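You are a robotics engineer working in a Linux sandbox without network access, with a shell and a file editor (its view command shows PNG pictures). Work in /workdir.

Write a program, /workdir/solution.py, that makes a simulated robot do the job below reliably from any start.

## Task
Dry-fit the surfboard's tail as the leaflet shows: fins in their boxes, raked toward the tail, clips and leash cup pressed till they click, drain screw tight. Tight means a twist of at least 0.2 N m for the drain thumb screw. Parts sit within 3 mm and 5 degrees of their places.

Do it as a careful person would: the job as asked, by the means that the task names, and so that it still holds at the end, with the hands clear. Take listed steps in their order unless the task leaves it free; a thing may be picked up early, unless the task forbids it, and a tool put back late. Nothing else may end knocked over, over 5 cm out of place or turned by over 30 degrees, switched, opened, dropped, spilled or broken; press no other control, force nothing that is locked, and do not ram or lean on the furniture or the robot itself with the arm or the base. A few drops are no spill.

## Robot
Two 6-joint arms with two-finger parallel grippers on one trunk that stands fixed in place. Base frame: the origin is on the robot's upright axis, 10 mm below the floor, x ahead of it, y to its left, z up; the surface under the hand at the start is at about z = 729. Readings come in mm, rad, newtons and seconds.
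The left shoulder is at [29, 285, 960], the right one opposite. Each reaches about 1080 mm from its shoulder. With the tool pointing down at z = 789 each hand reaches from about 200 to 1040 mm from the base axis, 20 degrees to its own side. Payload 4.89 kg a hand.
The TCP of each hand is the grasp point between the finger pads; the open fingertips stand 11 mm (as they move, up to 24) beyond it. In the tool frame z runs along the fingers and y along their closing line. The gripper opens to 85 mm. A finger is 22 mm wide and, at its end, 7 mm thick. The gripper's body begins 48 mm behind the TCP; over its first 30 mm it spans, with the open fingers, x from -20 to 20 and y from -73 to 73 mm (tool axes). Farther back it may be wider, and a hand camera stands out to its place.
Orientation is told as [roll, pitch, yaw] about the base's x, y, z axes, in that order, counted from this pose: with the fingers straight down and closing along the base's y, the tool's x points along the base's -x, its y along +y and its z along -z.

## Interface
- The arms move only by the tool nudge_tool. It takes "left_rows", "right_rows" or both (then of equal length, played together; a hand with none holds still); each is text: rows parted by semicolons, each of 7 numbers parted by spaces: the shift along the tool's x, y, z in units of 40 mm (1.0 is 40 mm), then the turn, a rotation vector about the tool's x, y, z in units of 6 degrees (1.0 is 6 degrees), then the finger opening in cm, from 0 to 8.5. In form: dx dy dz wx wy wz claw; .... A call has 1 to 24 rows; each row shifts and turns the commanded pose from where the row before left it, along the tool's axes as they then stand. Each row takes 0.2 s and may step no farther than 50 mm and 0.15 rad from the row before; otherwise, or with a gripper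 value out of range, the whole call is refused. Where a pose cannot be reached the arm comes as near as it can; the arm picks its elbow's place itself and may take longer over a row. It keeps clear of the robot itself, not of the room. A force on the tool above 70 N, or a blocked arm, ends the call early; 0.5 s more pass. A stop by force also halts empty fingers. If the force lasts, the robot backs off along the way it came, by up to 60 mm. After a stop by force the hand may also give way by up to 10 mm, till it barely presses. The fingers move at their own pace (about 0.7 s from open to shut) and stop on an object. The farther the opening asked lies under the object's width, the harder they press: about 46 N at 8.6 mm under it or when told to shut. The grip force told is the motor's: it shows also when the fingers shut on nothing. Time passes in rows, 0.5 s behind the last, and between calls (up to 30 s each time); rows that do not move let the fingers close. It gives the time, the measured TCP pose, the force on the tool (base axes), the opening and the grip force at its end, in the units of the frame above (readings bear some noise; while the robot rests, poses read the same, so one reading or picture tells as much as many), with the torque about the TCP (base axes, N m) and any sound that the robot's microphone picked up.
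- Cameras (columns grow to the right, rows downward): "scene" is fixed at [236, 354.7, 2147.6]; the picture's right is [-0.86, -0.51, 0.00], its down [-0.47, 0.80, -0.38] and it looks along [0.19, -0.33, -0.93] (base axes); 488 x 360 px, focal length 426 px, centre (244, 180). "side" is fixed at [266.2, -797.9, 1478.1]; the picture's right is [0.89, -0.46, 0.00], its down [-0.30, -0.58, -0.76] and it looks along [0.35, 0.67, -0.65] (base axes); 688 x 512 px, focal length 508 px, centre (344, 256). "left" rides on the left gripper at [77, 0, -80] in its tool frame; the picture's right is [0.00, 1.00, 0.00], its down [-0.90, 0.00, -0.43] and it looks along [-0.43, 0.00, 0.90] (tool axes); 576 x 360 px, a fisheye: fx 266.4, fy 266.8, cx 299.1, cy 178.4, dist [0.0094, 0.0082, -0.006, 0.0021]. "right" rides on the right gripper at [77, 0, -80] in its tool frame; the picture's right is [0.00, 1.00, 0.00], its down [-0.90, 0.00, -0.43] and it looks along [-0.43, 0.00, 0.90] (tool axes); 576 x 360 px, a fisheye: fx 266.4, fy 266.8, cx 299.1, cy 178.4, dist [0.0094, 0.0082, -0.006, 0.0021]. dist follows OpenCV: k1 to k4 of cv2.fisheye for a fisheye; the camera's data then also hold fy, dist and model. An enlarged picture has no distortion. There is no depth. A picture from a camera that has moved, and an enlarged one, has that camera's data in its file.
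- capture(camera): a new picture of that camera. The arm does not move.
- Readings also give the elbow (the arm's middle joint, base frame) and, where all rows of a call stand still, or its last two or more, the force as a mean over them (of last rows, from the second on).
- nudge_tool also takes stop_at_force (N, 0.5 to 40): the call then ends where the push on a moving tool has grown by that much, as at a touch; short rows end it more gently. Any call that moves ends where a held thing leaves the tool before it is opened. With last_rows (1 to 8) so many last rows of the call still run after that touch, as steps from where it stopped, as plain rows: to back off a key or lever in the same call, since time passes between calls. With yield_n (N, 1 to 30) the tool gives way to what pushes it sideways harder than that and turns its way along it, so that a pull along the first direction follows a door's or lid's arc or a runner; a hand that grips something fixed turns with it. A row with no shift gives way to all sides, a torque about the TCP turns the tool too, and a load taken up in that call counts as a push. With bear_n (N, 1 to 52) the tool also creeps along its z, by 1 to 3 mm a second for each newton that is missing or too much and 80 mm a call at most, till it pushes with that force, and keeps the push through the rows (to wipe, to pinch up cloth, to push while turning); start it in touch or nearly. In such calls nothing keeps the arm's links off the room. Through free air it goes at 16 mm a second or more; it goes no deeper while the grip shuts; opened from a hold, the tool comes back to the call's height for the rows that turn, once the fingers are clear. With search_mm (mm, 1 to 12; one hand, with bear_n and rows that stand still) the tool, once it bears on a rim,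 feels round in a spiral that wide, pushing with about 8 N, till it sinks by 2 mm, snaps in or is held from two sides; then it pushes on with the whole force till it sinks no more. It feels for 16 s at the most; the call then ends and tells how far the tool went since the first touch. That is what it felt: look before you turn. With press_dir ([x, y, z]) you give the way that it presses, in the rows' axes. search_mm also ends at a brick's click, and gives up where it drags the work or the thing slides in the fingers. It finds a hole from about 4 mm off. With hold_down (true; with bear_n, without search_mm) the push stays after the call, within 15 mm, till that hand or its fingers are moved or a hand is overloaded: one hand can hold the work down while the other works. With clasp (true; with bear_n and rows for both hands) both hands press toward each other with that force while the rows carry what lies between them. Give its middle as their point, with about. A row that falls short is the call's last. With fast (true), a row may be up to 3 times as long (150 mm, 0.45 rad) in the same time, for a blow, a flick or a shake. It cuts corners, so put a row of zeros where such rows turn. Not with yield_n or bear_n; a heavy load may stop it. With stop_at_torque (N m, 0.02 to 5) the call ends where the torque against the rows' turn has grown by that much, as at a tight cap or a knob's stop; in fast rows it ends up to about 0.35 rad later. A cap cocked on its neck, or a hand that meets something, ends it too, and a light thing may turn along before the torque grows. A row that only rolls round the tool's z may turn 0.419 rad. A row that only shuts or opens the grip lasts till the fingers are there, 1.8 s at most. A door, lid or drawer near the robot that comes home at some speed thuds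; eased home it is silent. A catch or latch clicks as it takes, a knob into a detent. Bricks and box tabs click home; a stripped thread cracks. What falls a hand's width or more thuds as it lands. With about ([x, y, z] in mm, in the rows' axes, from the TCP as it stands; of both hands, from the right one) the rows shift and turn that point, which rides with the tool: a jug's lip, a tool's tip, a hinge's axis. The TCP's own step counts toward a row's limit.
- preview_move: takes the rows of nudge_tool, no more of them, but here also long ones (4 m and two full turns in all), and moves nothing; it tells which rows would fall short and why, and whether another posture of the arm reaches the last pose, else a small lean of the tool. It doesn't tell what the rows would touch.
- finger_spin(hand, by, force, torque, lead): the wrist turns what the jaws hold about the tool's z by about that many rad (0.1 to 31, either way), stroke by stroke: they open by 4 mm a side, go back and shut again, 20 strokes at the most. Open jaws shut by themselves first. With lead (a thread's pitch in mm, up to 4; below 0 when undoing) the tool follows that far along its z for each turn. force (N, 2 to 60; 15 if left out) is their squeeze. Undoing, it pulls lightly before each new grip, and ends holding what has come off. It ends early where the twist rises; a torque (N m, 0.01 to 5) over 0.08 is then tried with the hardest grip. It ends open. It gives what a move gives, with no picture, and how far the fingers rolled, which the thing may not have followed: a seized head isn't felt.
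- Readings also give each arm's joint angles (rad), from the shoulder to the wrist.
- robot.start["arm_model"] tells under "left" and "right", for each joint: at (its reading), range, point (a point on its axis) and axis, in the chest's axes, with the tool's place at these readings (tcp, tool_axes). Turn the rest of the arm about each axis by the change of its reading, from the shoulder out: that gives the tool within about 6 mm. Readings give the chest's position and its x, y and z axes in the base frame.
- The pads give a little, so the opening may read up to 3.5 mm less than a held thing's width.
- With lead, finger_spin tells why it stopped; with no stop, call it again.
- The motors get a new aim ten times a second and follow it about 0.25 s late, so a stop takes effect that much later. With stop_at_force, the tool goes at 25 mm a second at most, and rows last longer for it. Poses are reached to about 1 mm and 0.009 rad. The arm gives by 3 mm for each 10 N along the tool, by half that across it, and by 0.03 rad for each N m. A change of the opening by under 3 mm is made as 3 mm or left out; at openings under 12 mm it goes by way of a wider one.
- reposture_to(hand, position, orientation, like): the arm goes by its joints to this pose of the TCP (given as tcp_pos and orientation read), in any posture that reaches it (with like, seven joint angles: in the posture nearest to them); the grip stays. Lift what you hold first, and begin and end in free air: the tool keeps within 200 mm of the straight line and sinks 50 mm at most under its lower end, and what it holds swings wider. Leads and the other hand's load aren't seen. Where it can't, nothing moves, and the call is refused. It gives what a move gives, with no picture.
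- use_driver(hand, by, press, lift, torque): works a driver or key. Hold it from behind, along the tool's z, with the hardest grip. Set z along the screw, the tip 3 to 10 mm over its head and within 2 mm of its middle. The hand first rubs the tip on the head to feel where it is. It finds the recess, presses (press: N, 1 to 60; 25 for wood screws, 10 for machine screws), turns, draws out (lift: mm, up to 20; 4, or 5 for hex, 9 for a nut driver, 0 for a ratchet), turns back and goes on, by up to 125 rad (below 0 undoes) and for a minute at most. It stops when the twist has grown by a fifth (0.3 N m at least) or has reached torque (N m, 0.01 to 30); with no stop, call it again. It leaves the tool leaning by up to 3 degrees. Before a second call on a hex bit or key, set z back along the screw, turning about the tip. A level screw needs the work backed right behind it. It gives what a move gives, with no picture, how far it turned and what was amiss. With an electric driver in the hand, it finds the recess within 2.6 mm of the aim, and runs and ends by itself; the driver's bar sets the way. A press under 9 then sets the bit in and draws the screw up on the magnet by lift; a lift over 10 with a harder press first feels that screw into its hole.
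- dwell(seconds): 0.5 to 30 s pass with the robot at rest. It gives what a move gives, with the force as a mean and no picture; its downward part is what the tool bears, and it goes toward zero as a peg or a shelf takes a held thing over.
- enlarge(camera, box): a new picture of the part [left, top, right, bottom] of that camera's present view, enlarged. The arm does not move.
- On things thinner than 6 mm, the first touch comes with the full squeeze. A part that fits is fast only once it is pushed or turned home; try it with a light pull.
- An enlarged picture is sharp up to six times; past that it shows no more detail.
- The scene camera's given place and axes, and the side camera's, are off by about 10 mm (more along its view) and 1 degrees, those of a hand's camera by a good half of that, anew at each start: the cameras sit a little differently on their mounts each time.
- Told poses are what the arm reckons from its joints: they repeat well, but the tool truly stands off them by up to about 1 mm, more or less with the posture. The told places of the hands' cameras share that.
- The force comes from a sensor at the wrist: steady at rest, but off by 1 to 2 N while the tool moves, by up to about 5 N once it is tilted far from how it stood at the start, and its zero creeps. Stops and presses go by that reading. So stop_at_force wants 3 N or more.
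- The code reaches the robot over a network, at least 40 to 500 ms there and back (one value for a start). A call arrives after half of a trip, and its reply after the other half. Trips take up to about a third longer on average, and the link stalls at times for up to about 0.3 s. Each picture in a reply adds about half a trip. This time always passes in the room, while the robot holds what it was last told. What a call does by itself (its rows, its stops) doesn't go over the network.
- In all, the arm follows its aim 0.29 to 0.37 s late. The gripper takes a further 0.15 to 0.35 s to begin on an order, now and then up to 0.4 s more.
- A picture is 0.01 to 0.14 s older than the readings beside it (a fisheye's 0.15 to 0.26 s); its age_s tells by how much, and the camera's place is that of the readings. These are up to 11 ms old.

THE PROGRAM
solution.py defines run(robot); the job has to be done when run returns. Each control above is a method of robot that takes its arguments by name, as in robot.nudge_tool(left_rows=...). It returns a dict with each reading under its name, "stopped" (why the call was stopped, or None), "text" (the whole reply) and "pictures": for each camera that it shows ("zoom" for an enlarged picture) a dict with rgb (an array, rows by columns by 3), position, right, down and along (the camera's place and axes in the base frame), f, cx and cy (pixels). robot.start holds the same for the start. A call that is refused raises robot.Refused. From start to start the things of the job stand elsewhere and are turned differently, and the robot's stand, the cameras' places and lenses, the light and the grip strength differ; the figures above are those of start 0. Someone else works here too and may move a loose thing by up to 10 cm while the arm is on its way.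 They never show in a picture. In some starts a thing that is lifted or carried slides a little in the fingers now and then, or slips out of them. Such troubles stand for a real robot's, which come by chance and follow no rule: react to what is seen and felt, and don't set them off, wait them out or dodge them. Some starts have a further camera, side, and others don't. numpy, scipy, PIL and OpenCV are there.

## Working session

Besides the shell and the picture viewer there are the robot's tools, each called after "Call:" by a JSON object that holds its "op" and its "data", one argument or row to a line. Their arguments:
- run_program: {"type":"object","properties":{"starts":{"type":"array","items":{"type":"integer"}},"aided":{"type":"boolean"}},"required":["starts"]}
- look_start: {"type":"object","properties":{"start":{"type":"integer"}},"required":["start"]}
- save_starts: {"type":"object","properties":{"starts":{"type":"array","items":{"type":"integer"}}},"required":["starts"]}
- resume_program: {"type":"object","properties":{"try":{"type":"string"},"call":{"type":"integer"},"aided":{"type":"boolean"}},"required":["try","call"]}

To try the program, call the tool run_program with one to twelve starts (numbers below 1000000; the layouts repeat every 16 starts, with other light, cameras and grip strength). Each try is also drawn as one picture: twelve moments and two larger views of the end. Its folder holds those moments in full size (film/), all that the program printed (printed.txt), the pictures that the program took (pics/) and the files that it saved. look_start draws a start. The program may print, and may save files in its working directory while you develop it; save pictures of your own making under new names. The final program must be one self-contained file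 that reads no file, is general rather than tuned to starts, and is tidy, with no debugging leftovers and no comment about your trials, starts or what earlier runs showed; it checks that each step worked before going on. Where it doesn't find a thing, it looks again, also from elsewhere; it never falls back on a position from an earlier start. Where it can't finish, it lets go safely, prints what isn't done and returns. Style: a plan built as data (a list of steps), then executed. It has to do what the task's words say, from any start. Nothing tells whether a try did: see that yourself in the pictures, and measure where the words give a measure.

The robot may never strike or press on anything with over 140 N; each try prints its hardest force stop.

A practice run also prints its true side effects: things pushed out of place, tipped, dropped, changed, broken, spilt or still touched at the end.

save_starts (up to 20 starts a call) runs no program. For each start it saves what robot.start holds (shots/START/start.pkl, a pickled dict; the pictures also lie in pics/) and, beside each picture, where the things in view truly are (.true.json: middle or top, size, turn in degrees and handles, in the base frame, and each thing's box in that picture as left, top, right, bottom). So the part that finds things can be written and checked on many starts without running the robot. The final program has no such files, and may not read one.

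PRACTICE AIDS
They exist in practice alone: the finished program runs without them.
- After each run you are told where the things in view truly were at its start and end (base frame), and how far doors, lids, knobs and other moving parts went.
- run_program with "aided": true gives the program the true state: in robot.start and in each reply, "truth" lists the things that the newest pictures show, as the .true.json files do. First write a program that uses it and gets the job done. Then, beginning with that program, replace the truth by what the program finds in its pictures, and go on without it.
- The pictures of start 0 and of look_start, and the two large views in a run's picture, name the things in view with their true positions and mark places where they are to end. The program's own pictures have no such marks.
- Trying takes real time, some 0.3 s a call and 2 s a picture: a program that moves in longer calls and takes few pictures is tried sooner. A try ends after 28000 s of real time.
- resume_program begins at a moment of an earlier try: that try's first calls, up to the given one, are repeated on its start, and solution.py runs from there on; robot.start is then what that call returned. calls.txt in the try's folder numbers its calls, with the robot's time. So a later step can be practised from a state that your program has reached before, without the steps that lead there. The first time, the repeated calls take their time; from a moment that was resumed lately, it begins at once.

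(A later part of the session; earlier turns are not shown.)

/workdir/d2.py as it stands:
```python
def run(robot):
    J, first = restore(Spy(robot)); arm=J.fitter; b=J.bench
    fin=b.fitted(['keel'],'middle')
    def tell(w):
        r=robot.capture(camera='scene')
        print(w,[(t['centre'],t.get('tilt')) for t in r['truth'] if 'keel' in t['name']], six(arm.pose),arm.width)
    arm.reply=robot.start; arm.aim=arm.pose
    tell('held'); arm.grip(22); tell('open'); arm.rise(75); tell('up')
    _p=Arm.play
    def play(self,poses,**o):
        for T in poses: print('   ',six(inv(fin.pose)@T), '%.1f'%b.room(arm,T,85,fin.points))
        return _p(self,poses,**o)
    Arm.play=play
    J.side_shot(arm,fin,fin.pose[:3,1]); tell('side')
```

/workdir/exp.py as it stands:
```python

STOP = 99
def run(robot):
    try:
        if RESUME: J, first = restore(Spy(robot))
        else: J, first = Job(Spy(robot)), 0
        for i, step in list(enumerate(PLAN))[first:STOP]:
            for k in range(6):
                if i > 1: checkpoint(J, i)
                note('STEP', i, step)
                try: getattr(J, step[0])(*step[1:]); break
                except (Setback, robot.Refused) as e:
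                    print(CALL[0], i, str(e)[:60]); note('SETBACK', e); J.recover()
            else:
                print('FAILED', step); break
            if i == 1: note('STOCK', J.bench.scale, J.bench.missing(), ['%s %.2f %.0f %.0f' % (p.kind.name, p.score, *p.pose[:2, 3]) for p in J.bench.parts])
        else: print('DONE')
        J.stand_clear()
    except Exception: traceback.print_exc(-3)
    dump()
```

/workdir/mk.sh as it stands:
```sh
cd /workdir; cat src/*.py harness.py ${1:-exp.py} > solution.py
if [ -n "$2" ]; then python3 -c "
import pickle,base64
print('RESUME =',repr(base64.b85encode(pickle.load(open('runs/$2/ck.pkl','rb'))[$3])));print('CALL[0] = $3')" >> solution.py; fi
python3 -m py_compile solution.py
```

```bash
cd /workdir && cat src/d_arm.py && cat harness.py && cat lg.sh ev.sh
```

```text
# -------------------------------------------------------------------- arms

TIP = 24.0                      # how far the nearly shut fingertips stand beyond the TCP
HAND_MARGINS = np.array([0.7] * 4 + [2.0] * 6 + [5.0] * 2)      # room that each of the hand's blocks needs


def tip_at(opening):
    """How far the fingertips stand beyond the TCP; they swing on links."""
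    return TIP - 56.9 + np.sqrt(57.15 ** 2 - (min(opening, 85) / 2 - 5.5) ** 2)


def hand_blocks(opening):
    """The gripper as blocks (low corner, high corner) in the tool's frame; the two pads come first."""
    half, tip = min(opening, 85) / 2, tip_at(opening)
    finger = [((-11, half, tip - 37), (11, half + 7, tip)),
              ((-8, half, tip - 39), (8, half + 13.5, tip - 6)),
              ((-19, half / 2, tip - 54), (19, half + 33, tip - 37)),
              ((-20, 6, tip - 69), (20, min(half + 44, 73), tip - 54))]
    other = [((a[0], -b[1], a[2]), (b[0], -a[1], b[2])) for a, b in finger]
    body = [((-20, -67, -78), (20, 67, -45)), ((-42, -42, -140), (42, 42, -72)),
            ((-60, -25, -135), (60, 25, -98)), ((52, -26, -120), (104, 26, -70))]
    return np.array([block for pair in zip(finger, other) for block in pair] + body, float)


@functools.lru_cache
def hand_points(opening):
    return np.vstack([lattice(low, high, 12) for low, high in hand_blocks(opening)])


def lowest(T, opening):
    """The height of the gripper's lowest corner."""
    return (hand_blocks(opening) * T[2, :3]).min(1).sum(1).min() + T[2, 3]


def hand_at(T, opening):
    """The gripper's blocks as they stand in a camera's view; the last three hold its own camera."""
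    return [(T, low - 1.5, high + 1.5) for low, high in hand_blocks(opening)]


class Arm:
    """One arm: its reach, its readings and its moves."""

    def __init__(self, robot, hand):
        self.robot, self.hand = robot, hand
        self.reply = robot.start
        self.aim = self.pose
        self.opening = min(self.width, 85.0)
        self.part = self.grasp = None           # what it holds, and the tool's pose in that part's frame
        self.doubts = 0                         # setbacks since it took hold of that part
        self.clicked = False
        self.mount = np.eye(4)
        self.first_shot = self.develop(robot.start["pictures"][hand])
        self.camera = inv(self.pose) @ self.first_shot.told
        model = robot.start["arm_model"][hand]
        point, axis = np.array(model["point"]), np.array(model["axis"])
        self.base = point[0] + robot.start["chest position"]
        self.span = sum(np.linalg.norm(np.cross(point[j] - point[i], axis[1])) for i, j in ((1, 3), (3, 4)))
        self.offset = (point[5] - point[0]) @ axis[1]
        self.wrist = abs((point[6] - point[5]) @ axis[5])
        self.length = abs((model["tcp"] - point[5]) @ axis[6])

    def read(self, name):
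        return self.reply[f"{self.hand}_{name}"]

    @property
    def pose(self):
        turn = Rotation.from_euler("xyz", self.read("orientation")).as_rotvec()
        return pose(self.read("tcp_pos"), turn) @ DOWN

    @property
    def pads(self):
        """The frame between the ends of the pads."""
        return self.pose @ shift(z=TIP - 5)

    @property
    def width(self):
        return self.read("width")

    @property
    def pushed(self):
        return np.linalg.norm(self.read("contact_force")) > 9

    @property
    def held(self):
        """The pose of the part in the hand."""
        return self.pose @ inv(self.grasp)

    @property
    def held_edges(self):
        """That part's edges as the hand's own camera sees them."""
        return self.part.kind.edges((self.grasp @ self.camera)[:3, 3])

    def wrist_points(self, T):
        """The three wrist joints' places with the tool at T, from the hand inward."""
        outer = T[:3, 3] - self.length * T[:3, 2]
        x, y, _ = outer - self.base
        bearing = np.arctan2(y, x) - np.arcsin(np.clip(self.offset / np.hypot(x, y), -1, 1))
        across = np.array([-np.sin(bearing), np.cos(bearing), 0.0])
        middle = outer - self.wrist * unit(np.cross(T[:3, 2], across))
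        return np.array([outer, middle, middle - self.offset * across])

    def slack(self, T):
        """How far the arm is from being fully stretched, folded or twisted with the tool at T."""
        outer, _, inner = wrist = self.wrist_points(T) - self.base
        stretch, twist = np.linalg.norm(inner), split(T)[5] - np.arctan2(inner[1], inner[0])
        across = np.hypot(wrist[:, 0], wrist[:, 1] + 2 * self.base[1]).min()        # from the other shoulder
        return min(self.span - stretch, stretch - 200, np.hypot(*outer[:2]) - 270, across - 290,
                   300 * (2.85 - abs(twist)))

    def drawn_in(self, T):
        """The pose T, brought toward the arm's base, or away from it, as far as is needed to reach it."""
        for step in (2, -2):
            inward = shift(*unit((self.base - T[:3, 3]) * (1, 1, 0)) * step)
            while self.slack(T) < 3 and self.slack(inward @ T) > self.slack(T) + 0.5:
                T = inward @ T
        return T

    def leant(self, frame, grasp, most):
        """A part's frame, leant about its x axis by no more than is needed to reach the grasp in it."""
        for lean in sorted(np.arange(-most, most + 0.005, 0.01), key=abs):
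            T = frame @ pose(turn=(lean, 0, 0))
            if self.slack(shift(z=15) @ T @ grasp) > 7:
                return T
        return frame

    def call(self, control, **arguments):
        self.reply = getattr(self.robot, control)(**arguments)
        self.clicked |= any(sound in str(self.reply.get("heard")) for sound in ("snap", "click"))
        return self.reply

    def play(self, poses, **options):
        """Run the tool through the poses.  Returns why it stopped early, or None."""
        for first in range(0, len(poses), 24):
            if first and not options and self.pushed:
                return "it has met something"
            rows, aim = [], self.aim
            for T in poses[first:first + 24]:
                step, aim = inv(aim) @ T, T
                numbers = np.r_[step[:3, 3] / 40, np.degrees(turn_of(step)) / 6, self.opening / 10]
                rows.append(" ".join(f"{v:.6f}" for v in numbers))
            reply = self.call("nudge_tool", **{f"{self.hand}_rows": "; ".join(rows)}, **options)
            trouble = reply["stopped"] or next((key for key in reply if "out of reach" in key), None)
            distance, angle = gap(self.pose, aim)
            self.aim = self.pose if trouble or distance > 1.5 or angle > 0.016 else aim
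            if trouble:
                return trouble
        return None

    def move(self, *targets, step=40.0, rest=0):
        """Move through free air; anything that stops the arm is a setback."""
        poses = []
        for A, B in zip((self.aim,) + targets, targets):
            poses += between(A, B, step)
        if min(map(self.slack, poses)) < 0:
            raise Setback(f"the {self.hand} arm cannot reach that far")
        for _ in range(4):
            trouble = self.play(poses + poses[-1:] * rest)
            if trouble and (self.part or "left the tool" not in trouble):
                raise Setback(f"the {self.hand} arm was held up: {trouble}")
            if gap(self.aim, poses[-1])[0] < 0.1:
                return
            if self.pushed:
                raise Setback(f"the {self.hand} arm has met something")
            poses, rest = between(self.aim, poses[-1], 10), 1

    def rise(self, height, step=10.0):
        self.move(self.drawn_in(shift(z=height) @ self.aim), step=step)

    def feel(self, target, force=6.0, step=3.0):
        """Move slowly; returns whether something was touched on the way."""
        return bool(self.play(between(self.aim, target, step, 0.02), stop_at_force=force))

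    def bear(self, force):
        """Push straight down on what the tool touches, little by little, till it clicks or has that force."""
        for _ in range(20):
            missing = force - self.read("contact_force")[2]
            deeper = shift(z=-np.clip(0.3 * missing, 1, 4)) @ self.aim
            if missing < 1 or self.clicked or self.play(between(self.aim, deeper, 0.5) + [deeper] * 2):
                return

    def grope(self):
        """Feel around for the hole on whose rim the held part stands."""
        self.play([self.aim] * 3, bear_n=10, search_mm=3, press_dir=(-self.aim[2, :3]).tolist())

    def settle(self, target, points, tolerance):
        """Stand at target so that points on the tool are within tolerance of their places, seen from above.

        The joints ignore very small changes, so each new try starts with a step away.
        """
        self.move(target, step=20)
        aim = target
        for attempt in range(10):
            miss = (apply(self.pose, points) - apply(target, points)) * (1, 1, 0)
            if np.linalg.norm(miss, axis=1).max() < tolerance * (1 + attempt / 8):
                break
            aim = shift(*-miss.mean(0) / (attempt + 2)) @ aim
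            self.move(shift(-2.5, 2.5, 3) @ aim @ pose(turn=(0.012, 0.012, 0.02)), aim)

    def grip(self, opening):
        self.opening = float(np.clip(opening, 0, 85))
        self.play([self.aim] * 2)

    def cloud(self, T, opening):
        """Points on the hand and the wrist with the tool at T."""
        ball = 70 * unit(lattice((-1, -1, -1), (1, 1, 1), 0.7))
        return np.vstack([apply(T, hand_points(opening))] + [point + ball for point in self.wrist_points(T)])

    def develop(self, picture, screen=(), blocks=()):
        return Shot(picture, self.mount, [*hand_at(self.pose, self.width)[:-3], *blocks], screen)

    def would_show(self, T, points, screen, blocks=()):
        """The share of the points that the camera would see with the tool at T."""
        shot = copy.copy(self.first_shot)
        shot.eye, shot.screen = T @ self.camera @ self.mount, screen
        shot.blocks = [*hand_at(T, self.width)[:-3], *blocks]
        return shot.shows(points).mean()

    def shoot(self, points=None, screen=(), blocks=()):
        """An enlarged picture of the points, or of all that lies clear of the fingers."""
        wide = self.first_shot
        low, high = np.array([wide.centre[0] - 145, 0]), np.array([wide.centre[0] + 145, 290])
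        if points is not None:
            pixels = wide.lens(apply(inv(self.pose @ self.camera @ self.mount), points))
            low, high = np.clip([pixels.min(0) - 14, pixels.max(0) + 14], 0, wide.size)
        side = int(np.clip(max(high - low), 96, min(wide.size)))
        left, top = (int(v) for v in np.clip((low + high - side) / 2, 0, wide.size - side))
        reply = self.robot.enlarge(camera=self.hand, box=[left, top, left + side, top + side])
        return self.develop(reply["pictures"]["zoom"], screen, blocks)

    def viewpoint(self, point, distance, yaw=0.0, slant=(0.0, 0.0)):
        """A tool pose whose camera looks down at the point, at another slant where the arm needs that."""
        away = unit((point - self.base) * (1, 1, 0))
        for lean in sorted(np.arange(-0.8, 2.0, 0.05), key=abs):
            ray = unit(np.r_[slant, -1.0] + lean * away)
            T = pose(turn=swing(-UP, ray)) @ tool((0, 0, 0), yaw, 0.3)
            T[:3, 3] = point - distance * max(1.0, lean) * ray - (T @ self.camera)[:3, 3]
            if self.slack(T) > 15:
                break
        return T


# ======== development harness (not part of the final program)
import pickle, time, traceback, base64, zlib
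np.set_printoptions(precision=2, suppress=True, linewidth=200)
LOG = open('log.txt', 'w'); REC = []; CALL = [0]
def note(*a):
    print(CALL[0], *a, file=LOG, flush=True)
def six(T): return '[%s | %s]' % (' '.join('%.2f' % v for v in T[:3, 3]), ' '.join('%.0f' % v for v in 1000 * turn_of(T)))
KNOWN = ('t', 'stopped', 'text', 'pictures', 'chest position', 'chest axes', 'truth')
class Spy:
    def __init__(self, robot): self._r = robot; self.start = robot.start; self.Refused = robot.Refused
    def __getattr__(self, name):
        def call(**k):
            r = getattr(self._r, name)(**k); CALL[0] += 1
            if name in ('enlarge', 'capture'):
                for p in r['pictures'].values(): p['call'] = CALL[0]
                return r
            h = k.get('hand') or ('left' if 'left_rows' in k or name == 'dwell' else 'right')
            extra = {a: b for a, b in r.items() if a not in KNOWN and not a.startswith(('left_', 'right_', 'stopped')) and 'joints allow' not in a and a != 'stops so far'}
            opts = ' '.join('%s=%s' % (a[:4], b) for a, b in k.items() if not a.endswith(('rows', 'dir', 'hand')))
            if h + '_tcp_pos' in r:
                note('   .', name[:5], h[0], 't=%.0f' % r['t'], opts or '', np.array(r[h + '_tcp_pos']), 'F', np.array(r[h + '_contact_force']), 'w', r[h + '_width'], (r['stopped'] or '').split('): ')[-1].split(';')[0].replace('the force on the tool changed by as much as was asked', 'TOUCH'), extra or '')
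            else: note('   .', name, r['text'][:300])
            return r
        return call
_init = Shot.__init__
def _shot(self, picture, *a, **k):
    _init(self, picture, *a, **k); self.call = picture.get('call', 0)
Shot.__init__ = _shot
_refine = refine
def refine(views, guess, spread, reaches=(3.0, 1.5, 0.8)):
    T, q = _refine(views, guess, spread, reaches)
    who = [f.name for f in traceback.extract_stack()[-9:-1] if f.name != 'measure']
    multi = any(w in who for w in ('spot', 'sight_board', 'slid', 'triangulate', 'take_stock', 'best_fit', 'look_in_hand'))
    for shot, edges in views:
        if 'slid' in who or 'triangulate' in who:
            if q <= max([r['q'] for r in REC if r['call'] == shot.call and r['who'] == who and r['reaches'] == reaches], default=-1): continue
        REC.append(dict(call=shot.call, eye=shot.eye, vis=shot.shows(apply(guess, edges[:, :3])), edges=edges.astype(np.float32), guess=guess, spread=spread, reaches=reaches, T=T, q=q, who=who, blocks=shot.blocks))
    if not multi: note('  fit', who[-1], '%.2f' % q, six(inv(guess) @ T))
    return T, q
_measure = Kind.measure
def measure(self, shots, T, *a, **k):
    n = len(REC); out = _measure(self, shots, T, *a, **k)
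    for r in REC[n:]: r.update(kind=self.name, part0=T, part=out[0])
    return out
Kind.measure = measure
def _trace(name):
    f = getattr(Job, name)
    def g(self, *a, **k):
        note('>', name, *[x.hand if isinstance(x, Arm) else '%s %s' % (x.kind.name, six(x.pose)) if isinstance(x, Part) else six(x) if isinstance(x, np.ndarray) and x.shape == (4, 4) else '' if isinstance(x, list) else x for x in a])
        return f(self, *a, **k)
    g.__name__ = name; setattr(Job, name, g)
for _n in ('pick', 'draw_fin', 'hand_over', 'set_down', 'seek', 'survey', 'insert', 'drag'): _trace(_n)
def dump():
    pickle.dump(REC, open('rec.pkl', 'wb'))

import sys, types, copy
def _module(): sys.modules[Shot.__module__] = types.SimpleNamespace(**globals())
Shot.__getstate__ = lambda self: {k: v for k, v in self.__dict__.items() if k != 'image'}
Spy.__reduce__ = lambda self: (list, ())
CK = {}
def checkpoint(J, label=''):
    _module(); CK[CALL[0]] = zlib.compress(pickle.dumps((J, label))); note('CHECKPOINT', label)
    pickle.dump(CK, open('ck.pkl', 'wb'))
def restore(robot):
    _module(); J, label = pickle.loads(zlib.decompress(base64.b85decode(RESUME)))
    J.robot = robot; J.misses = getattr(J, 'misses', [])
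    if not hasattr(J.bench, 'hull'): J.bench.hull = cv2.convexHull(np.vstack([J.bench.spots + d for d in 35 * circle(2)[:, :3]] + [J.bench.furniture['board'], J.bench.loose('rack')[0].points])[:, :2].astype(np.float32))
    J.bench.back = Bench(J.bench.board, 1).back
    kit = make_kit(J.bench.scale); J.bench.kit = kit
    for p in J.bench.parts + list(J.bench.racked.values()): p.kind = kit[p.kind.name]
    for a in J.arms: a.robot = robot
    return J, label
RESUME = None
SNAPS = []
def snap(robot, point, radius=150, cam=None):
    """a picture from a fixed camera, for the developer"""
    robot = getattr(robot, '_r', robot); CALL[0] += 1
    if not SNAPS:
        try: p = robot.capture(camera=cam or 'side')['pictures']
        except Exception: p = robot.capture(camera='scene')['pictures']
        SNAPS.append(next(iter(p.items()))); CALL[0] += 1
    cam, p = SNAPS[0]; sh = Shot(p, np.eye(4)); c = sh.pixels(np.array(point, float)); r = int(max(20, radius * sh.focal[0] / np.linalg.norm(sh.eye[:3, 3] - point)))
    l, t = (int(v) for v in np.clip(c - r, 0, sh.size - 2 * r))
    im = cv2.resize(robot.enlarge(camera=cam, box=[l, t, l + 2 * r, t + 2 * r])['pictures']['zoom']['rgb'], (380, 380), interpolation=cv2.INTER_AREA)
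    cv2.putText(im, str(CALL[0]), (3, 14), 0, .5, (255, 0, 255)); SNAPS.append(im)
    ims = SNAPS[1:] + [0 * im] * (-len(SNAPS[1:]) % 4 if len(SNAPS) > 5 else 0)
    cv2.imwrite('snaps.png', np.vstack([np.hstack(ims[i:i + 4]) for i in range(0, len(ims), 4)])[..., ::-1])
def snap_after(*names, radius=150):
    def wrap_(name):
        f = getattr(Job, name)
        def g(self, *a, **k):
            arm = next((x for x in a if isinstance(x, Arm)), self.fitter)
            try: return f(self, *a, **k)
            finally: snap(self.robot, arm.pads[:3, 3], radius)
        g.__name__ = name; setattr(Job, name, g)
    for n in names: wrap_(n)
#!/bin/sh
# lg.sh run from to
awk -v a=$2 -v b=$3 '$1+0>=a && $1+0<=b' /workdir/runs/$1/log.txt | grep -v -e CHECKPOINT -e genexpr | sed 's/  */ /g; s/ \. nudge//; s/t=[0-9]* //' | cut -c1-${4:-130}
#!/bin/sh
sh /workdir/lg.sh $1 $2 $3 400 | grep -E '> (pick|drag|hand|draw|survey)|SETBACK|SEEK|GAUGE|SUNK|DROP|DOWN|LOOK 0\.[0-6]' | sed -E "s/\.[0-9]+ \|/ |/g; s/([0-9]{2})\.[0-9]{2} /\1 /g; s/', '/ /g; s/(\.[0-9])[0-9]{5,}/\1/; s/SETBACK/!/" | grep -v 'staged drop' | cut -c1-${4:-105}
```

```bash
cd /workdir && ls runs | tail -20 && sh ev.sh 050_start111 330 700 && grep CHECKPOINT runs/050_start111/log.txt | tr '\n' ' ' && sed -i "s/J.misses = getattr(J, 'misses', \[\])/J.misses = getattr(J, 'misses', []); J.loosened = getattr(J, 'loosened', None)/" harness.py && (cat exp.py; echo "STOP=12") > d2.py && sh mk.sh d2.py 050_start111 424
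```

```text
048_start42
048_start43
049_start104
049_start108
049_start109
049_start110
049_start111
049_start112
049_start113
049_start114
049_start115
049_start116
049_start118
049_start122
050_start109
050_start111
050_start118
051_start118
052_start118
053_start118
336 SUNK 12.8 of 13.1
341 > draw_fin large fin [797 -319 737 | 12 26 1680]
351 > hand_over right [700 -150 774 | 1 -1 1571] [0.16 -0.00 53 | -3123 0 345]
364 GAUGE 0.86 [-2.05 1.08 1 | -10 1 8]
368 ! the left arm has met something
374 GAUGE 0.92 [32 1.65 40 | -15 41 7]
374 > hand_over left [700 -150 774 | 31 -31 1571] [-78 0.00 92 | 2718 -0 1575]
383 > hand_over right [700 -150 774 | 1 -1 1571] [0.16 -0.00 53 | -3123 0 345]
396 GAUGE 0.88 [-1.11 -0.05 -0 | -5 -3 10]
412 SUNK 6.1 of 13.1
417 GAUGE 0.86 [0.28 0.74 4 | -9 -31 12]
423 ! the seat for the large fin is not clear
430 GAUGE 0.92 [4.19 1.01 4 | -13 -27 11]
436 ! the seat for the large fin is not clear
437 DOWN 0 True [689 -110 786 | 1678 2497 -132]
438 ! the left arm was held up: stopped in row 23 (left hand): the held thing left the tool; the commande
450 SEEK large fin 0.72 [698 -13 729 | 1042 -1439 -1430] 0.91
450 > pick large fin [698 -13 729 | 1042 -1439 -1430] right [44 24 7 | 0 -2221 2221] 34.4 False
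458 DOWN 1 True [791 -83 747 | -0 -3141 1]
469 SEEK large fin 0.76 [747 -77 729 | 1604 2 -21] 0.91
469 > pick large fin [747 -77 729 | 1604 2 -21] right [44 24 7 | 0 -2221 2221] 34.4 False
475 DOWN 1 True [791 -82 749 | -3 3141 -4]
485 SEEK large fin 0.78 [747 -77 729 | 1604 6 -17] 0.88
485 > pick large fin [747 -77 729 | 1604 6 -17] right [44 24 7 | 0 -2221 2221] 34.4 False
491 DOWN 1 True [791 -83 749 | -4 -3140 3]
501 SEEK large fin 0.74 [747 -76 729 | 1601 2 -20] 0.91
501 > pick large fin [747 -76 729 | 1601 2 -20] right [44 24 7 | 0 -2221 2221] 34.4 False
507 DOWN 1 True [790 -83 749 | 6 -3141 3]
508 ! the right arm was held up: stopped in row 5 (right hand): the held thing left the tool; the command
516 SEEK large fin 0.74 [756 -79 729 | 1611 47 16] 0.90
516 > pick large fin [756 -79 729 | 1611 47 16] right [44 24 7 | 0 -2221 2221] 34.4 False
522 DOWN 1 True [791 -83 749 | 3 3137 3]
532 SEEK large fin 0.76 [746 -76 729 | 1608 2 -20] 0.91
532 > pick large fin [746 -76 729 | 1608 2 -20] right [44 24 7 | 0 -2221 2221] 34.4 False
538 DOWN 1 True [790 -83 749 | 4 -3142 -0]
549 SEEK large fin 0.74 [747 -75 729 | 1603 -17 -39] 0.89
549 > pick large fin [747 -75 729 | 1603 -17 -39] right [44 24 7 | 0 -2221 2221] 34.4 False
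555 DOWN 1 True [790 -83 749 | -0 -3138 4]
556 ! the right arm was held up: stopped in row 4 (right hand): the held thing left the tool; the command
54 CHECKPOINT 2 81 CHECKPOINT 3 105 CHECKPOINT 4 132 CHECKPOINT 5 162 CHECKPOINT 6 205 CHECKPOINT 7 228 CHECKPOINT 8 238 CHECKPOINT 8 272 CHECKPOINT 9 300 CHECKPOINT 10 341 CHECKPOINT 11 370 CHECKPOINT 11 424 CHECKPOINT 11 437 CHECKPOINT 11 440 CHECKPOINT 11 510 CHECKPOINT 11 
```

Call:
{"op": "resume_program", "data": {
  "try": "050_start111",
  "call": 424
}}

```text
start 111: the program ran to its end; ended at 1370 s after 83 calls; force stops 0; side effects: none; picture: runs/054_start111/film.png
truly, at the start (base frame, mm): long fin box middle [827.0, -16.0, 736.0], turned -91.0 degrees; keel fin middle [849.0, -339.0, 814.0], turned 96.0 degrees; short fin box middle [657.0, -19.0, 736.0], turned -112.0 degrees; small side fin middle [655.0, -361.0, 787.0], turned 96.0 degrees; short fin box middle [934.0, -16.0, 736.0], turned -97.0 degrees; small side fin middle [704.0, -356.0, 787.0], turned 96.0 degrees; medium fin box middle [871.0, -97.0, 736.0], turned -99.0 degrees; large side fin middle [752.0, -352.0, 796.0], turned 96.0 degrees; medium fin box middle [756.0, -64.0, 736.0], turned -96.0 degrees; large side fin middle [801.0, -346.0, 796.0], turned 96.0 degrees; drain collar middle [632.0, 191.0, 736.0], turned -127.0 degrees; lock clip middle [527.0, -350.0, 745.0], turned -100.0 degrees; lock clip middle [535.0, -304.0, 745.0], turned -100.0 degrees; lock clip middle [543.0, -258.0, 745.0], turned -100.0 degrees; lock clip middle [551.0, -212.0, 745.0], turned -100.0 degrees; lock clip middle [560.0, -165.0, 745.0], turned -100.0 degrees
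truly, at the end (base frame, mm): long fin box middle [819.0, 262.0, 792.0], turned -98.0 degrees; keel fin middle [815.0, 236.0, 867.0], turned 82.0 degrees; short fin box middle [715.0, 262.0, 792.0], turned -98.0 degrees; small side fin middle [655.0, -361.0, 787.0], turned 96.0 degrees; short fin box middle [919.0, 234.0, 792.0], turned -98.0 degrees; small side fin middle [704.0, -356.0, 787.0], turned 96.0 degrees; medium fin box middle [990.0, 372.0, 792.0], turned 83.0 degrees; large side fin middle [752.0, -352.0, 796.0], turned 96.0 degrees; medium fin box middle [683.0, 412.0, 792.0], turned -98.0 degrees; large side fin middle [986.0, 345.0, 850.0], turned 83.0 degrees; drain collar middle [841.0, 430.0, 792.0], turned 147.0 degrees; lock clip middle [527.0, -350.0, 745.0], turned -100.0 degrees; lock clip middle [535.0, -304.0, 745.0], turned -100.0 degrees; lock clip middle [543.0, -258.0, 745.0], turned -100.0 degrees; lock clip middle [551.0, -212.0, 745.0], turned -100.0 degrees; lock clip middle [560.0, -165.0, 745.0], turned -100.0 degrees
435 11 the seat for the large fin is not clear
437 11 the left arm was held up: stopped in row 23 (left hand): the
DONE
```

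```bash
cd /workdir && sh ev.sh 054_start111 420 700 && sh lg.sh 054_start111 420 700 | grep -E 'PROUD|SEAT|STEP' ; cat src/e_bench.py
```

```text
429 GAUGE 0.92 [4.16 1.32 4 | -13 -24 10]
435 ! the seat for the large fin is not clear
436 DOWN 0 False [689 -110 786 | 1677 2495 -135]
437 ! the left arm was held up: stopped in row 23 (left hand): the held thing left the tool; the commande
461 SEEK large fin 0.75 [696 2.48 728 | 1207 -1284 -1278] 0.90
461 > pick large fin [696 2.48 728 | 1207 -1284 -1278] right [44 24 7 | 0 -2221 2221] 34.4 False
470 > hand_over right [700 -50 834 | 416 761 2654] [0.16 -0.00 53 | -3123 0 345]
486 GAUGE 0.84 [-1.29 -0.44 -1 | -7 2 14]
500 SUNK 6.3 of 13.1
424 STEP 11 ('fit', 'large fin', 'front right', 'inspect')
435 SEAT 0.18 [-2.84 -3.45 -0.02 | 0 0 5] lean 0.09
436 STEP 11 ('fit', 'large fin', 'front right', 'inspect')
439 STEP 11 ('fit', 'large fin', 'front right', 'inspect')
442 PROUD -0.2
447 PROUD -0.3
492 SEAT 0.99 [0.69 -0.59 0.27 | 0 1 0] lean 0.10


# --------------------------------------------------------------- the bench

WELL_SEEN = 0.7
BACK = 390.0                    # farther than this behind the board's stringer there may be other furniture
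MIDWAY = (700, -150)            # where both hands reach well
COMPASS = circle(2, count=24)[:, :3]        # level directions
LOOKOUTS = lattice((-760, -150, 0), (160, 210, 0), 230)     # in the board's frame


@dataclass(eq=False)
class Part:
    kind: Kind
    pose: np.ndarray                # where it was last seen or let go
    score: float = 1.0              # how well it was seen; 0 when it has gone missing
    place: str = None               # where on the board it has been fitted
    fallen: bool = False            # whether it may lie on any of its faces
    searches: int = 0               # how often the whole table has been searched for it in vain

    @property
    def middle(self):
        return apply(self.pose, self.kind.middle)

    @property
    def points(self):
        return apply(self.pose, self.kind.points)

    def distance(self, points):
        return distances(apply(inv(self.pose), points), np.array([(self.kind.low, self.kind.high)]))[0]

    def write_off(self):
        self.score, self.place, self.fallen = 0, None, True


class Bench:
    """What is known of the things on the table."""

    def __init__(self, board, scale):
        self.board, self.scale = board, scale
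        self.table = board[2, 3] - BOARD_HEIGHT * scale
        self.back = pose(turn=(np.pi / 2, 0, 0)) @ shift(y=BACK) @ inv(board)       # to z: how far before that limit
        self.kit = make_kit(scale)
        self.parts = [Part(self.kit[name], board, 0) for name in STOCK if name not in TABS for _ in range(STOCK[name])]
        self.racked = {y: Part(self.kit[name], None) for y, name in RACK_SLOTS.items()}
        x, y, z = lattice((-190, -250, -30), (400, 250, 0), 10).T
        hull = np.c_[x, y * np.interp(x, *BOARD_OUTLINE.T) / 250, z][(z == 0) | (abs(y) == 250) | (x == -190)]
        self.furniture = {"board": apply(board, hull * scale)}
        self.hull = None                        # the outline of what is known of the table
        self.spots = np.zeros((0, 3))           # places on it where something could be set down

    def cloud(self, *without):
        """Points on everything that the arms have to keep clear of."""
        return np.vstack([*self.furniture.values(),
                          *(part.points for part in self.parts if part.score and part not in without)])

    def screen(self):
        """Points on the tall things, which may hide others."""
        fins = [part for part in self.parts if part.kind.blade is not None and part.score]
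        return np.vstack([self.furniture["board"], *(fin.points[::2] for fin in fins)])

    def lookouts(self, focus):
        """Points on the table from which to look around, from focus outward."""
        points = [focus, *apply(self.board, LOOKOUTS * self.scale)]
        return [np.r_[point[:2], self.table] for point in sorted(points, key=lambda p: np.linalg.norm(p - focus))]

    def search_views(self, focus):
        """Lookouts with slants: from the side, an upright fin shows its face and the board hides less."""
        slants = (np.zeros(2), 0.6 * self.board[:2, 0], -0.6 * self.board[:2, 1])
        views = itertools.product(self.lookouts(focus), slants)
        return sorted(views, key=lambda view: np.linalg.norm((view[0] - focus)[:2]) * (1 + 2 * view[1].any()))

    def floor(self, point):
        """The height of the board's top where the point lies over the board, else that of the table."""
        x, y, z = apply(inv(self.board), point) / self.scale
        return self.board[2, 3] if abs(y) < np.interp(x, *BOARD_OUTLINE.T, left=0) and z > -30 else self.table

    def overhangs(self, points, margin=6.0):
        """Whether the board hangs over any of the points, or nearly."""
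        x, y, z = (apply(inv(self.board), points) / self.scale).T
        return ((abs(y) - margin < np.interp(x + margin, *BOARD_OUTLINE.T, left=-margin)) & (z < -30)).any()

    def loose(self, name=None):
        return [part for part in self.parts if not part.place and name in (None, part.kind.name)]

    def at_hand(self, name):
        """The loose parts of that kind to take next: any that has fallen comes before the others."""
        parts = [part for part in self.loose(name) if part.score]
        if not parts:
            raise Setback(f"no loose {name} was found")
        return [part for part in parts if part.fallen] or parts

    def missing(self):
        """The kinds of which some part that should stand as it came has not been seen well."""
        known = [part.kind.name for part in self.parts if part.score > WELL_SEEN or part.fallen]
        return [name for name, count in STOCK.items() if known.count(name) < count]

    def take_stock(self, shot, centre):
        """Note the things around centre that stand as they came, on the table or in the rail."""
        sightings = [part for part in self.loose() if part.kind.blade is None and not part.fallen]
        self.parts = [part for part in self.parts if part not in sightings]
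        for part in sightings:
            in_view = part.kind.name in HOSTS and shot.shows(part.points[::7]).all()
            if in_view and part.kind.measure([shot], part.pose, shift(*part.middle), LEVEL)[1] < 0.3:
                part.score = 0
        for kind in [self.kit[name] for name in self.missing() if name not in TABS]:
            foot = centre + RAIL_FEET.get(kind.name, 0) * self.scale * UP
            found = kind.spot(shot, foot, 230, STOCK[kind.name] + 2)
            sightings += [Part(kind, T, share) for T, share in found if share > 0.45]
        # The screw has nothing but its outline to go by, so the cup could pass for it.
        for part in sorted(sightings, key=lambda part: part.score * (-0.75 if part.kind.name == "screw" else -1)):
            rivals = [other for other in self.parts if other.kind.blade is None and other.score and part.score]
            if (sum(other.kind is part.kind for other in self.parts) < STOCK[part.kind.name]
                    and all(other.distance(np.vstack([part.points, part.middle])) > -2 for other in rivals)):
                self.parts.append(part)
        self.fill_rack()

    def guesses(self, shot, centre, kind):
        """Where around centre a part of that kind may lie, any way up; the best first."""
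        if kind.blade is not None:
            found = kind.spot_fins(shot)
        else:
            found = [(T, share) for level, face in itertools.product((self.table, self.board[2, 3]), kind.looks)
                     for T, share in kind.spot(shot, np.r_[centre[:2], level], 200, STOCK[kind.name] + 3, face)
                     if self.floor(apply(T, kind.middle)) == level]
        return sorted(filter(self.is_new, (Part(kind, *fit) for fit in found)), key=lambda guess: -guess.score)

    def likenesses(self, guess, place):
        """Poses, each with how deep it is sunk, that could pass for the guess from above."""
        kind, (mouth, _) = guess.kind, self.seat(guess.kind, place)
        foot, turns = np.r_[guess.middle[:2], self.floor(guess.middle)], np.arange(12 * kind.body.round) * np.pi / 6
        others = [(upright(foot, turn) @ kind.resting(face), -1) for face in kind.looks for turn in turns]
        if np.linalg.norm((foot - mouth[:3, 3])[:2]) < 15:
            others += [(mouth @ upright(-depth * UP, turn), depth)
                       for depth in kind.depth * np.array([0.4, 0.7, 1]) for turn in (0, *turns / 2)]
        return others

    def is_new(self, sighting):
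        """Whether a sighting is no known part, and neither floats nor is sunk, other than upright in the board."""
        kind, points = sighting.kind, sighting.points
        floor, known = self.floor(sighting.middle), [part for part in self.parts if part.score]
        height, seated = points[:, 2].min() - floor, floor > self.table and tilt_of(sighting.pose) < 0.3
        if self.inland(sighting.middle) < -150 or height < (-4 if kind.body.round else -60) and not seated:
            return False
        if height > 4 and kind.blade is None:
            props = [cloud for name, cloud in self.furniture.items() if name != "leaflet"]
            if sighting.distance(np.vstack(props + [part.points for part in known])) > 8:
                return False
        return all(part.distance([sighting.middle]) > 15 * (part.kind is kind and kind.name in TABS) for part in known)

    def note_found(self, part, T, place):
        """Note where a lost part is; it may have dropped into its seat at place, or back into the rack."""
        kind, (rack,) = part.kind, self.loose("rack")
        part.pose, part.score, part.fallen = T, 1.0, True

        def stands_in(mouth):
            foot = inv(mouth) @ T
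            turn = wrap(yaw_of(foot), np.pi if kind.blade is None else 2 * np.pi) * (kind.name not in UNKEYED)
            return np.hypot(*foot[:2, 3]) < 5 and foot[2, 3] < -4 and tilt_of(foot) < 0.25 and abs(turn) < 0.08

        mouth, _ = self.seat(kind, place)
        if stands_in(mouth):
            part.pose, part.place = mouth @ shift(z=-kind.depth), place
        for y, name in RACK_SLOTS.items():
            slot = rack.pose @ shift(0, y * self.scale, rack.kind.high[2])
            if name == kind.name and y not in self.racked and stands_in(slot):
                self.racked[y], part.fallen = part, False

    def note_rail(self):
        """The rail is where the screw and the clips stand."""
        tops = [apply(part.pose, lattice((-27, -27, 0), (27, 27, 0), 6) + part.kind.body.low[2] * UP)
                for part in self.loose() if part.kind.name in RAIL_FEET and part.score and not part.fallen]
        known = self.furniture.get("rail", np.zeros((1, 3)))
        if tops and max(np.linalg.norm(known - top.mean(0), axis=1).min() for top in tops) > 10:
            self.furniture["rail"] = np.vstack(tops)

    def note_table(self):
        """The table reaches at least as far as the things on it, and the leaflet is propped up behind the boxes."""
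        boxes = np.vstack([part.points for part in self.parts if part.kind.name in HOSTS])
        back = apply(inv(self.board), boxes)[:, 1].min() - 25
        x, _, z = lattice((-465, 0, 0), (20, 0, 280), 18).T
        self.hull = cv2.convexHull(self.cloud()[:, :2].astype(np.float32))
        floor = shift(z=self.table - self.board[2, 3]) @ self.board
        self.furniture["leaflet"] = apply(floor, np.c_[x, back - 0.58 * z, z])
        self.spots = np.array([spot for spot in apply(floor, lattice((-560, back, 0), (-100, 260, 0), 22))
                               if self.inland(spot) > 35])

    def inland(self, point):
        """How far a point is at least from the table's edges."""
        return cv2.pointPolygonTest(self.hull, point[:2], True)

    def fitted(self, names, place):
        return next((part for part in self.parts if part.place == place and part.kind.name in names), None)

    def fill_rack(self):
        """Put the fins that have not been taken yet where the rack now stands."""
        rack, = self.loose("rack")
        for y, fin in self.racked.items() if rack.score else ():
            fin.pose = rack.pose @ shift(0, y * self.scale, rack.kind.high[2] - fin.kind.depth)
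            if fin not in self.parts:
                self.parts.append(fin)

    def note_leans(self, shot):
        """See how far each fin leans in its slot."""
        leans = np.linspace(-0.2, 0.2, 21)
        for fin in self.racked.values():
            shares = np.array([fin.kind.colour_share(shot, fin.pose @ pose(turn=(lean, 0, 0))) for lean in leans])
            fin.pose = fin.pose @ pose(turn=(leans[shares > shares.max() - 0.02].mean(), 0, 0))
            note('RACK', '%.2f' % shares.max(), leans[shares > shares.max() - 0.02])  #DBG

    def unrack(self, fin):
        self.racked = {y: other for y, other in self.racked.items() if other is not fin}

    def room(self, arm, T, opening, cloud, load=None):
        """The room to spare around an arm with its tool at T, and around its load (kind, grasp)."""
        blocks = hand_blocks(opening)
        blocks[0:8:2, 0, 1] = blocks[1:8:2, 1, 1] = 0       # nothing else may stand between the fingers either
        bottom = lowest(T, opening)
        near = cloud[cloud[:, 2] > bottom - 30]
        near = near[abs(near - T[:3, 3]).max(1) < 220]
        wrist = arm.wrist_points(T)
        links = np.vstack([wrist, np.linspace(wrist[2], arm.base, 12)[1:6]])
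        high = cloud[cloud[:, 2] > links[:, 2].min() - 110]
        room = [*(distances(apply(inv(T), near), blocks) - HAND_MARGINS), bottom - self.table,
                lowest(self.back @ T, opening), links[:, 2].min() - self.table - 80,
                np.linalg.norm(high[:, None] - links, axis=2).min(initial=1e3) - 80]
        if load:
            kind, held = load[0], T @ inv(load[1])
            bottom = apply(held, kind.points)[:, 2].min()
            near = cloud[cloud[:, 2] > bottom - 30]
            room += [*distances(apply(inv(held), near), np.array([(kind.low, kind.high)])), bottom - self.table - 22]
        return min(room)

    def resting_places(self, part, grasp, over):
        """Tool poses, like over but shifted and turned, that set a held part on the table; the most open first."""
        kind, things, places = part.kind, cKDTree(self.cloud(part)[:, :2]), []
        for yaw in np.arange(16) * np.pi / 8:
            T = pose(turn=yaw * UP) @ over
            outline = apply(T @ inv(grasp), kind.points[::len(kind.points) // 40])
            clear = things.query((self.spots[:, None] + outline)[..., :2], distance_upper_bound=60)[0].min(1)
            costs = 600 / np.clip(clear - 6, 1, 54) + np.linalg.norm(self.spots[:, :2] - MIDWAY, axis=1) / 50
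            places += [(cost + awkwardness(T), shift(*spot) @ T)
                       for cost, spot in zip(costs[clear > 10], self.spots[clear > 10])]
        return [T for _, T in sorted(places, key=lambda place: place[0])[:1500]]

    def lanes(self, start, target):
        """Pairs of tool poses that lead from behind the tail, beside the keel, to a target over the board."""
        (behind, _, _), (x, y, _) = apply(inv(self.board), [start[:3, 3], target[:3, 3]])
        height = max(min(start[2, 3], target[2, 3]), self.table + 85) - self.board[2, 3]
        if behind < -200 < x:
            for turn in (0, np.pi / 2, -np.pi / 2):
                stops = apply(self.board, [(-230, np.copysign(65, y), height), (x, np.copysign(65, y), height)])
                yield [upright(stop, turn) @ shift(*-target[:3, 3]) @ target for stop in stops]

    def exposure(self, way):
        """A measure of how long, how high and how near to the table's edges a way runs."""
        places = np.array([T[:3, 3] for T in way])
        risks = (places[:, 2] - TIP - self.table) * (1 + (apply(inv(self.board), places)[:, 1] / 150) ** 2)
        return np.linalg.norm(np.diff(places, axis=0), axis=1) @ risks[1:]

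    def way_out(self, part):
        """The level shift that brings a part farthest from the things around it, and not toward the table's edges."""
        points, cloud = part.points[::3], self.cloud(part)
        around = cloud[(cloud[:, 2] > points[:, 2].min() + 2.5) & (abs(cloud - part.middle).max(1) < 300)]
        outline, overhang = cKDTree(points[:, :2]), 0.4 * np.clip(around[:, 2] - points[:, 2].max(), 0, 150)
        tightest = outline.query(around[:, :2])[0].min(initial=3) - 1
        best, way = -np.inf, None
        for direction in COMPASS:
            for length in range(10, 90, 10):
                gaps = outline.query((around - length * direction)[:, :2])[0]
                if gaps.min(initial=3) < tightest:
                    break
                inland = self.inland(part.middle + length * direction)
                merit = (gaps - overhang).min(initial=25) + min(inland, 60) - length / 20
                if merit > best:
                    best, way = merit, length * direction
        return way

    def seat(self, kind, place):
        """The pose of the opening that takes a part, and the edges by which it is seen."""
        x, y, size = np.multiply({**POCKETS, **HOLES}[place], self.scale)
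        mouth = self.board @ shift(x, y)
        host = self.fitted(HOSTS, place)
        if kind.name in HOSTS:
            pocket = rectangle(size + 0.85, 30 * self.scale + 0.85, 1, corner=3.5)
            return mouth, pocket if place in POCKETS else circle(size + 0.55, 1)
        ahead = size / 2 - SOCKET * self.scale if kind.name == "clip" else 0.0
        edges = moved(shift(-ahead, 0, -host.kind.high[2]), host.kind.marks)
        mouth = mouth @ shift(ahead, 0, host.pose[2, 3] + host.kind.high[2] - mouth[2, 3])
        return mouth, edges[abs(edges[:, 0]) < 9] if kind.name == "clip" else edges
```

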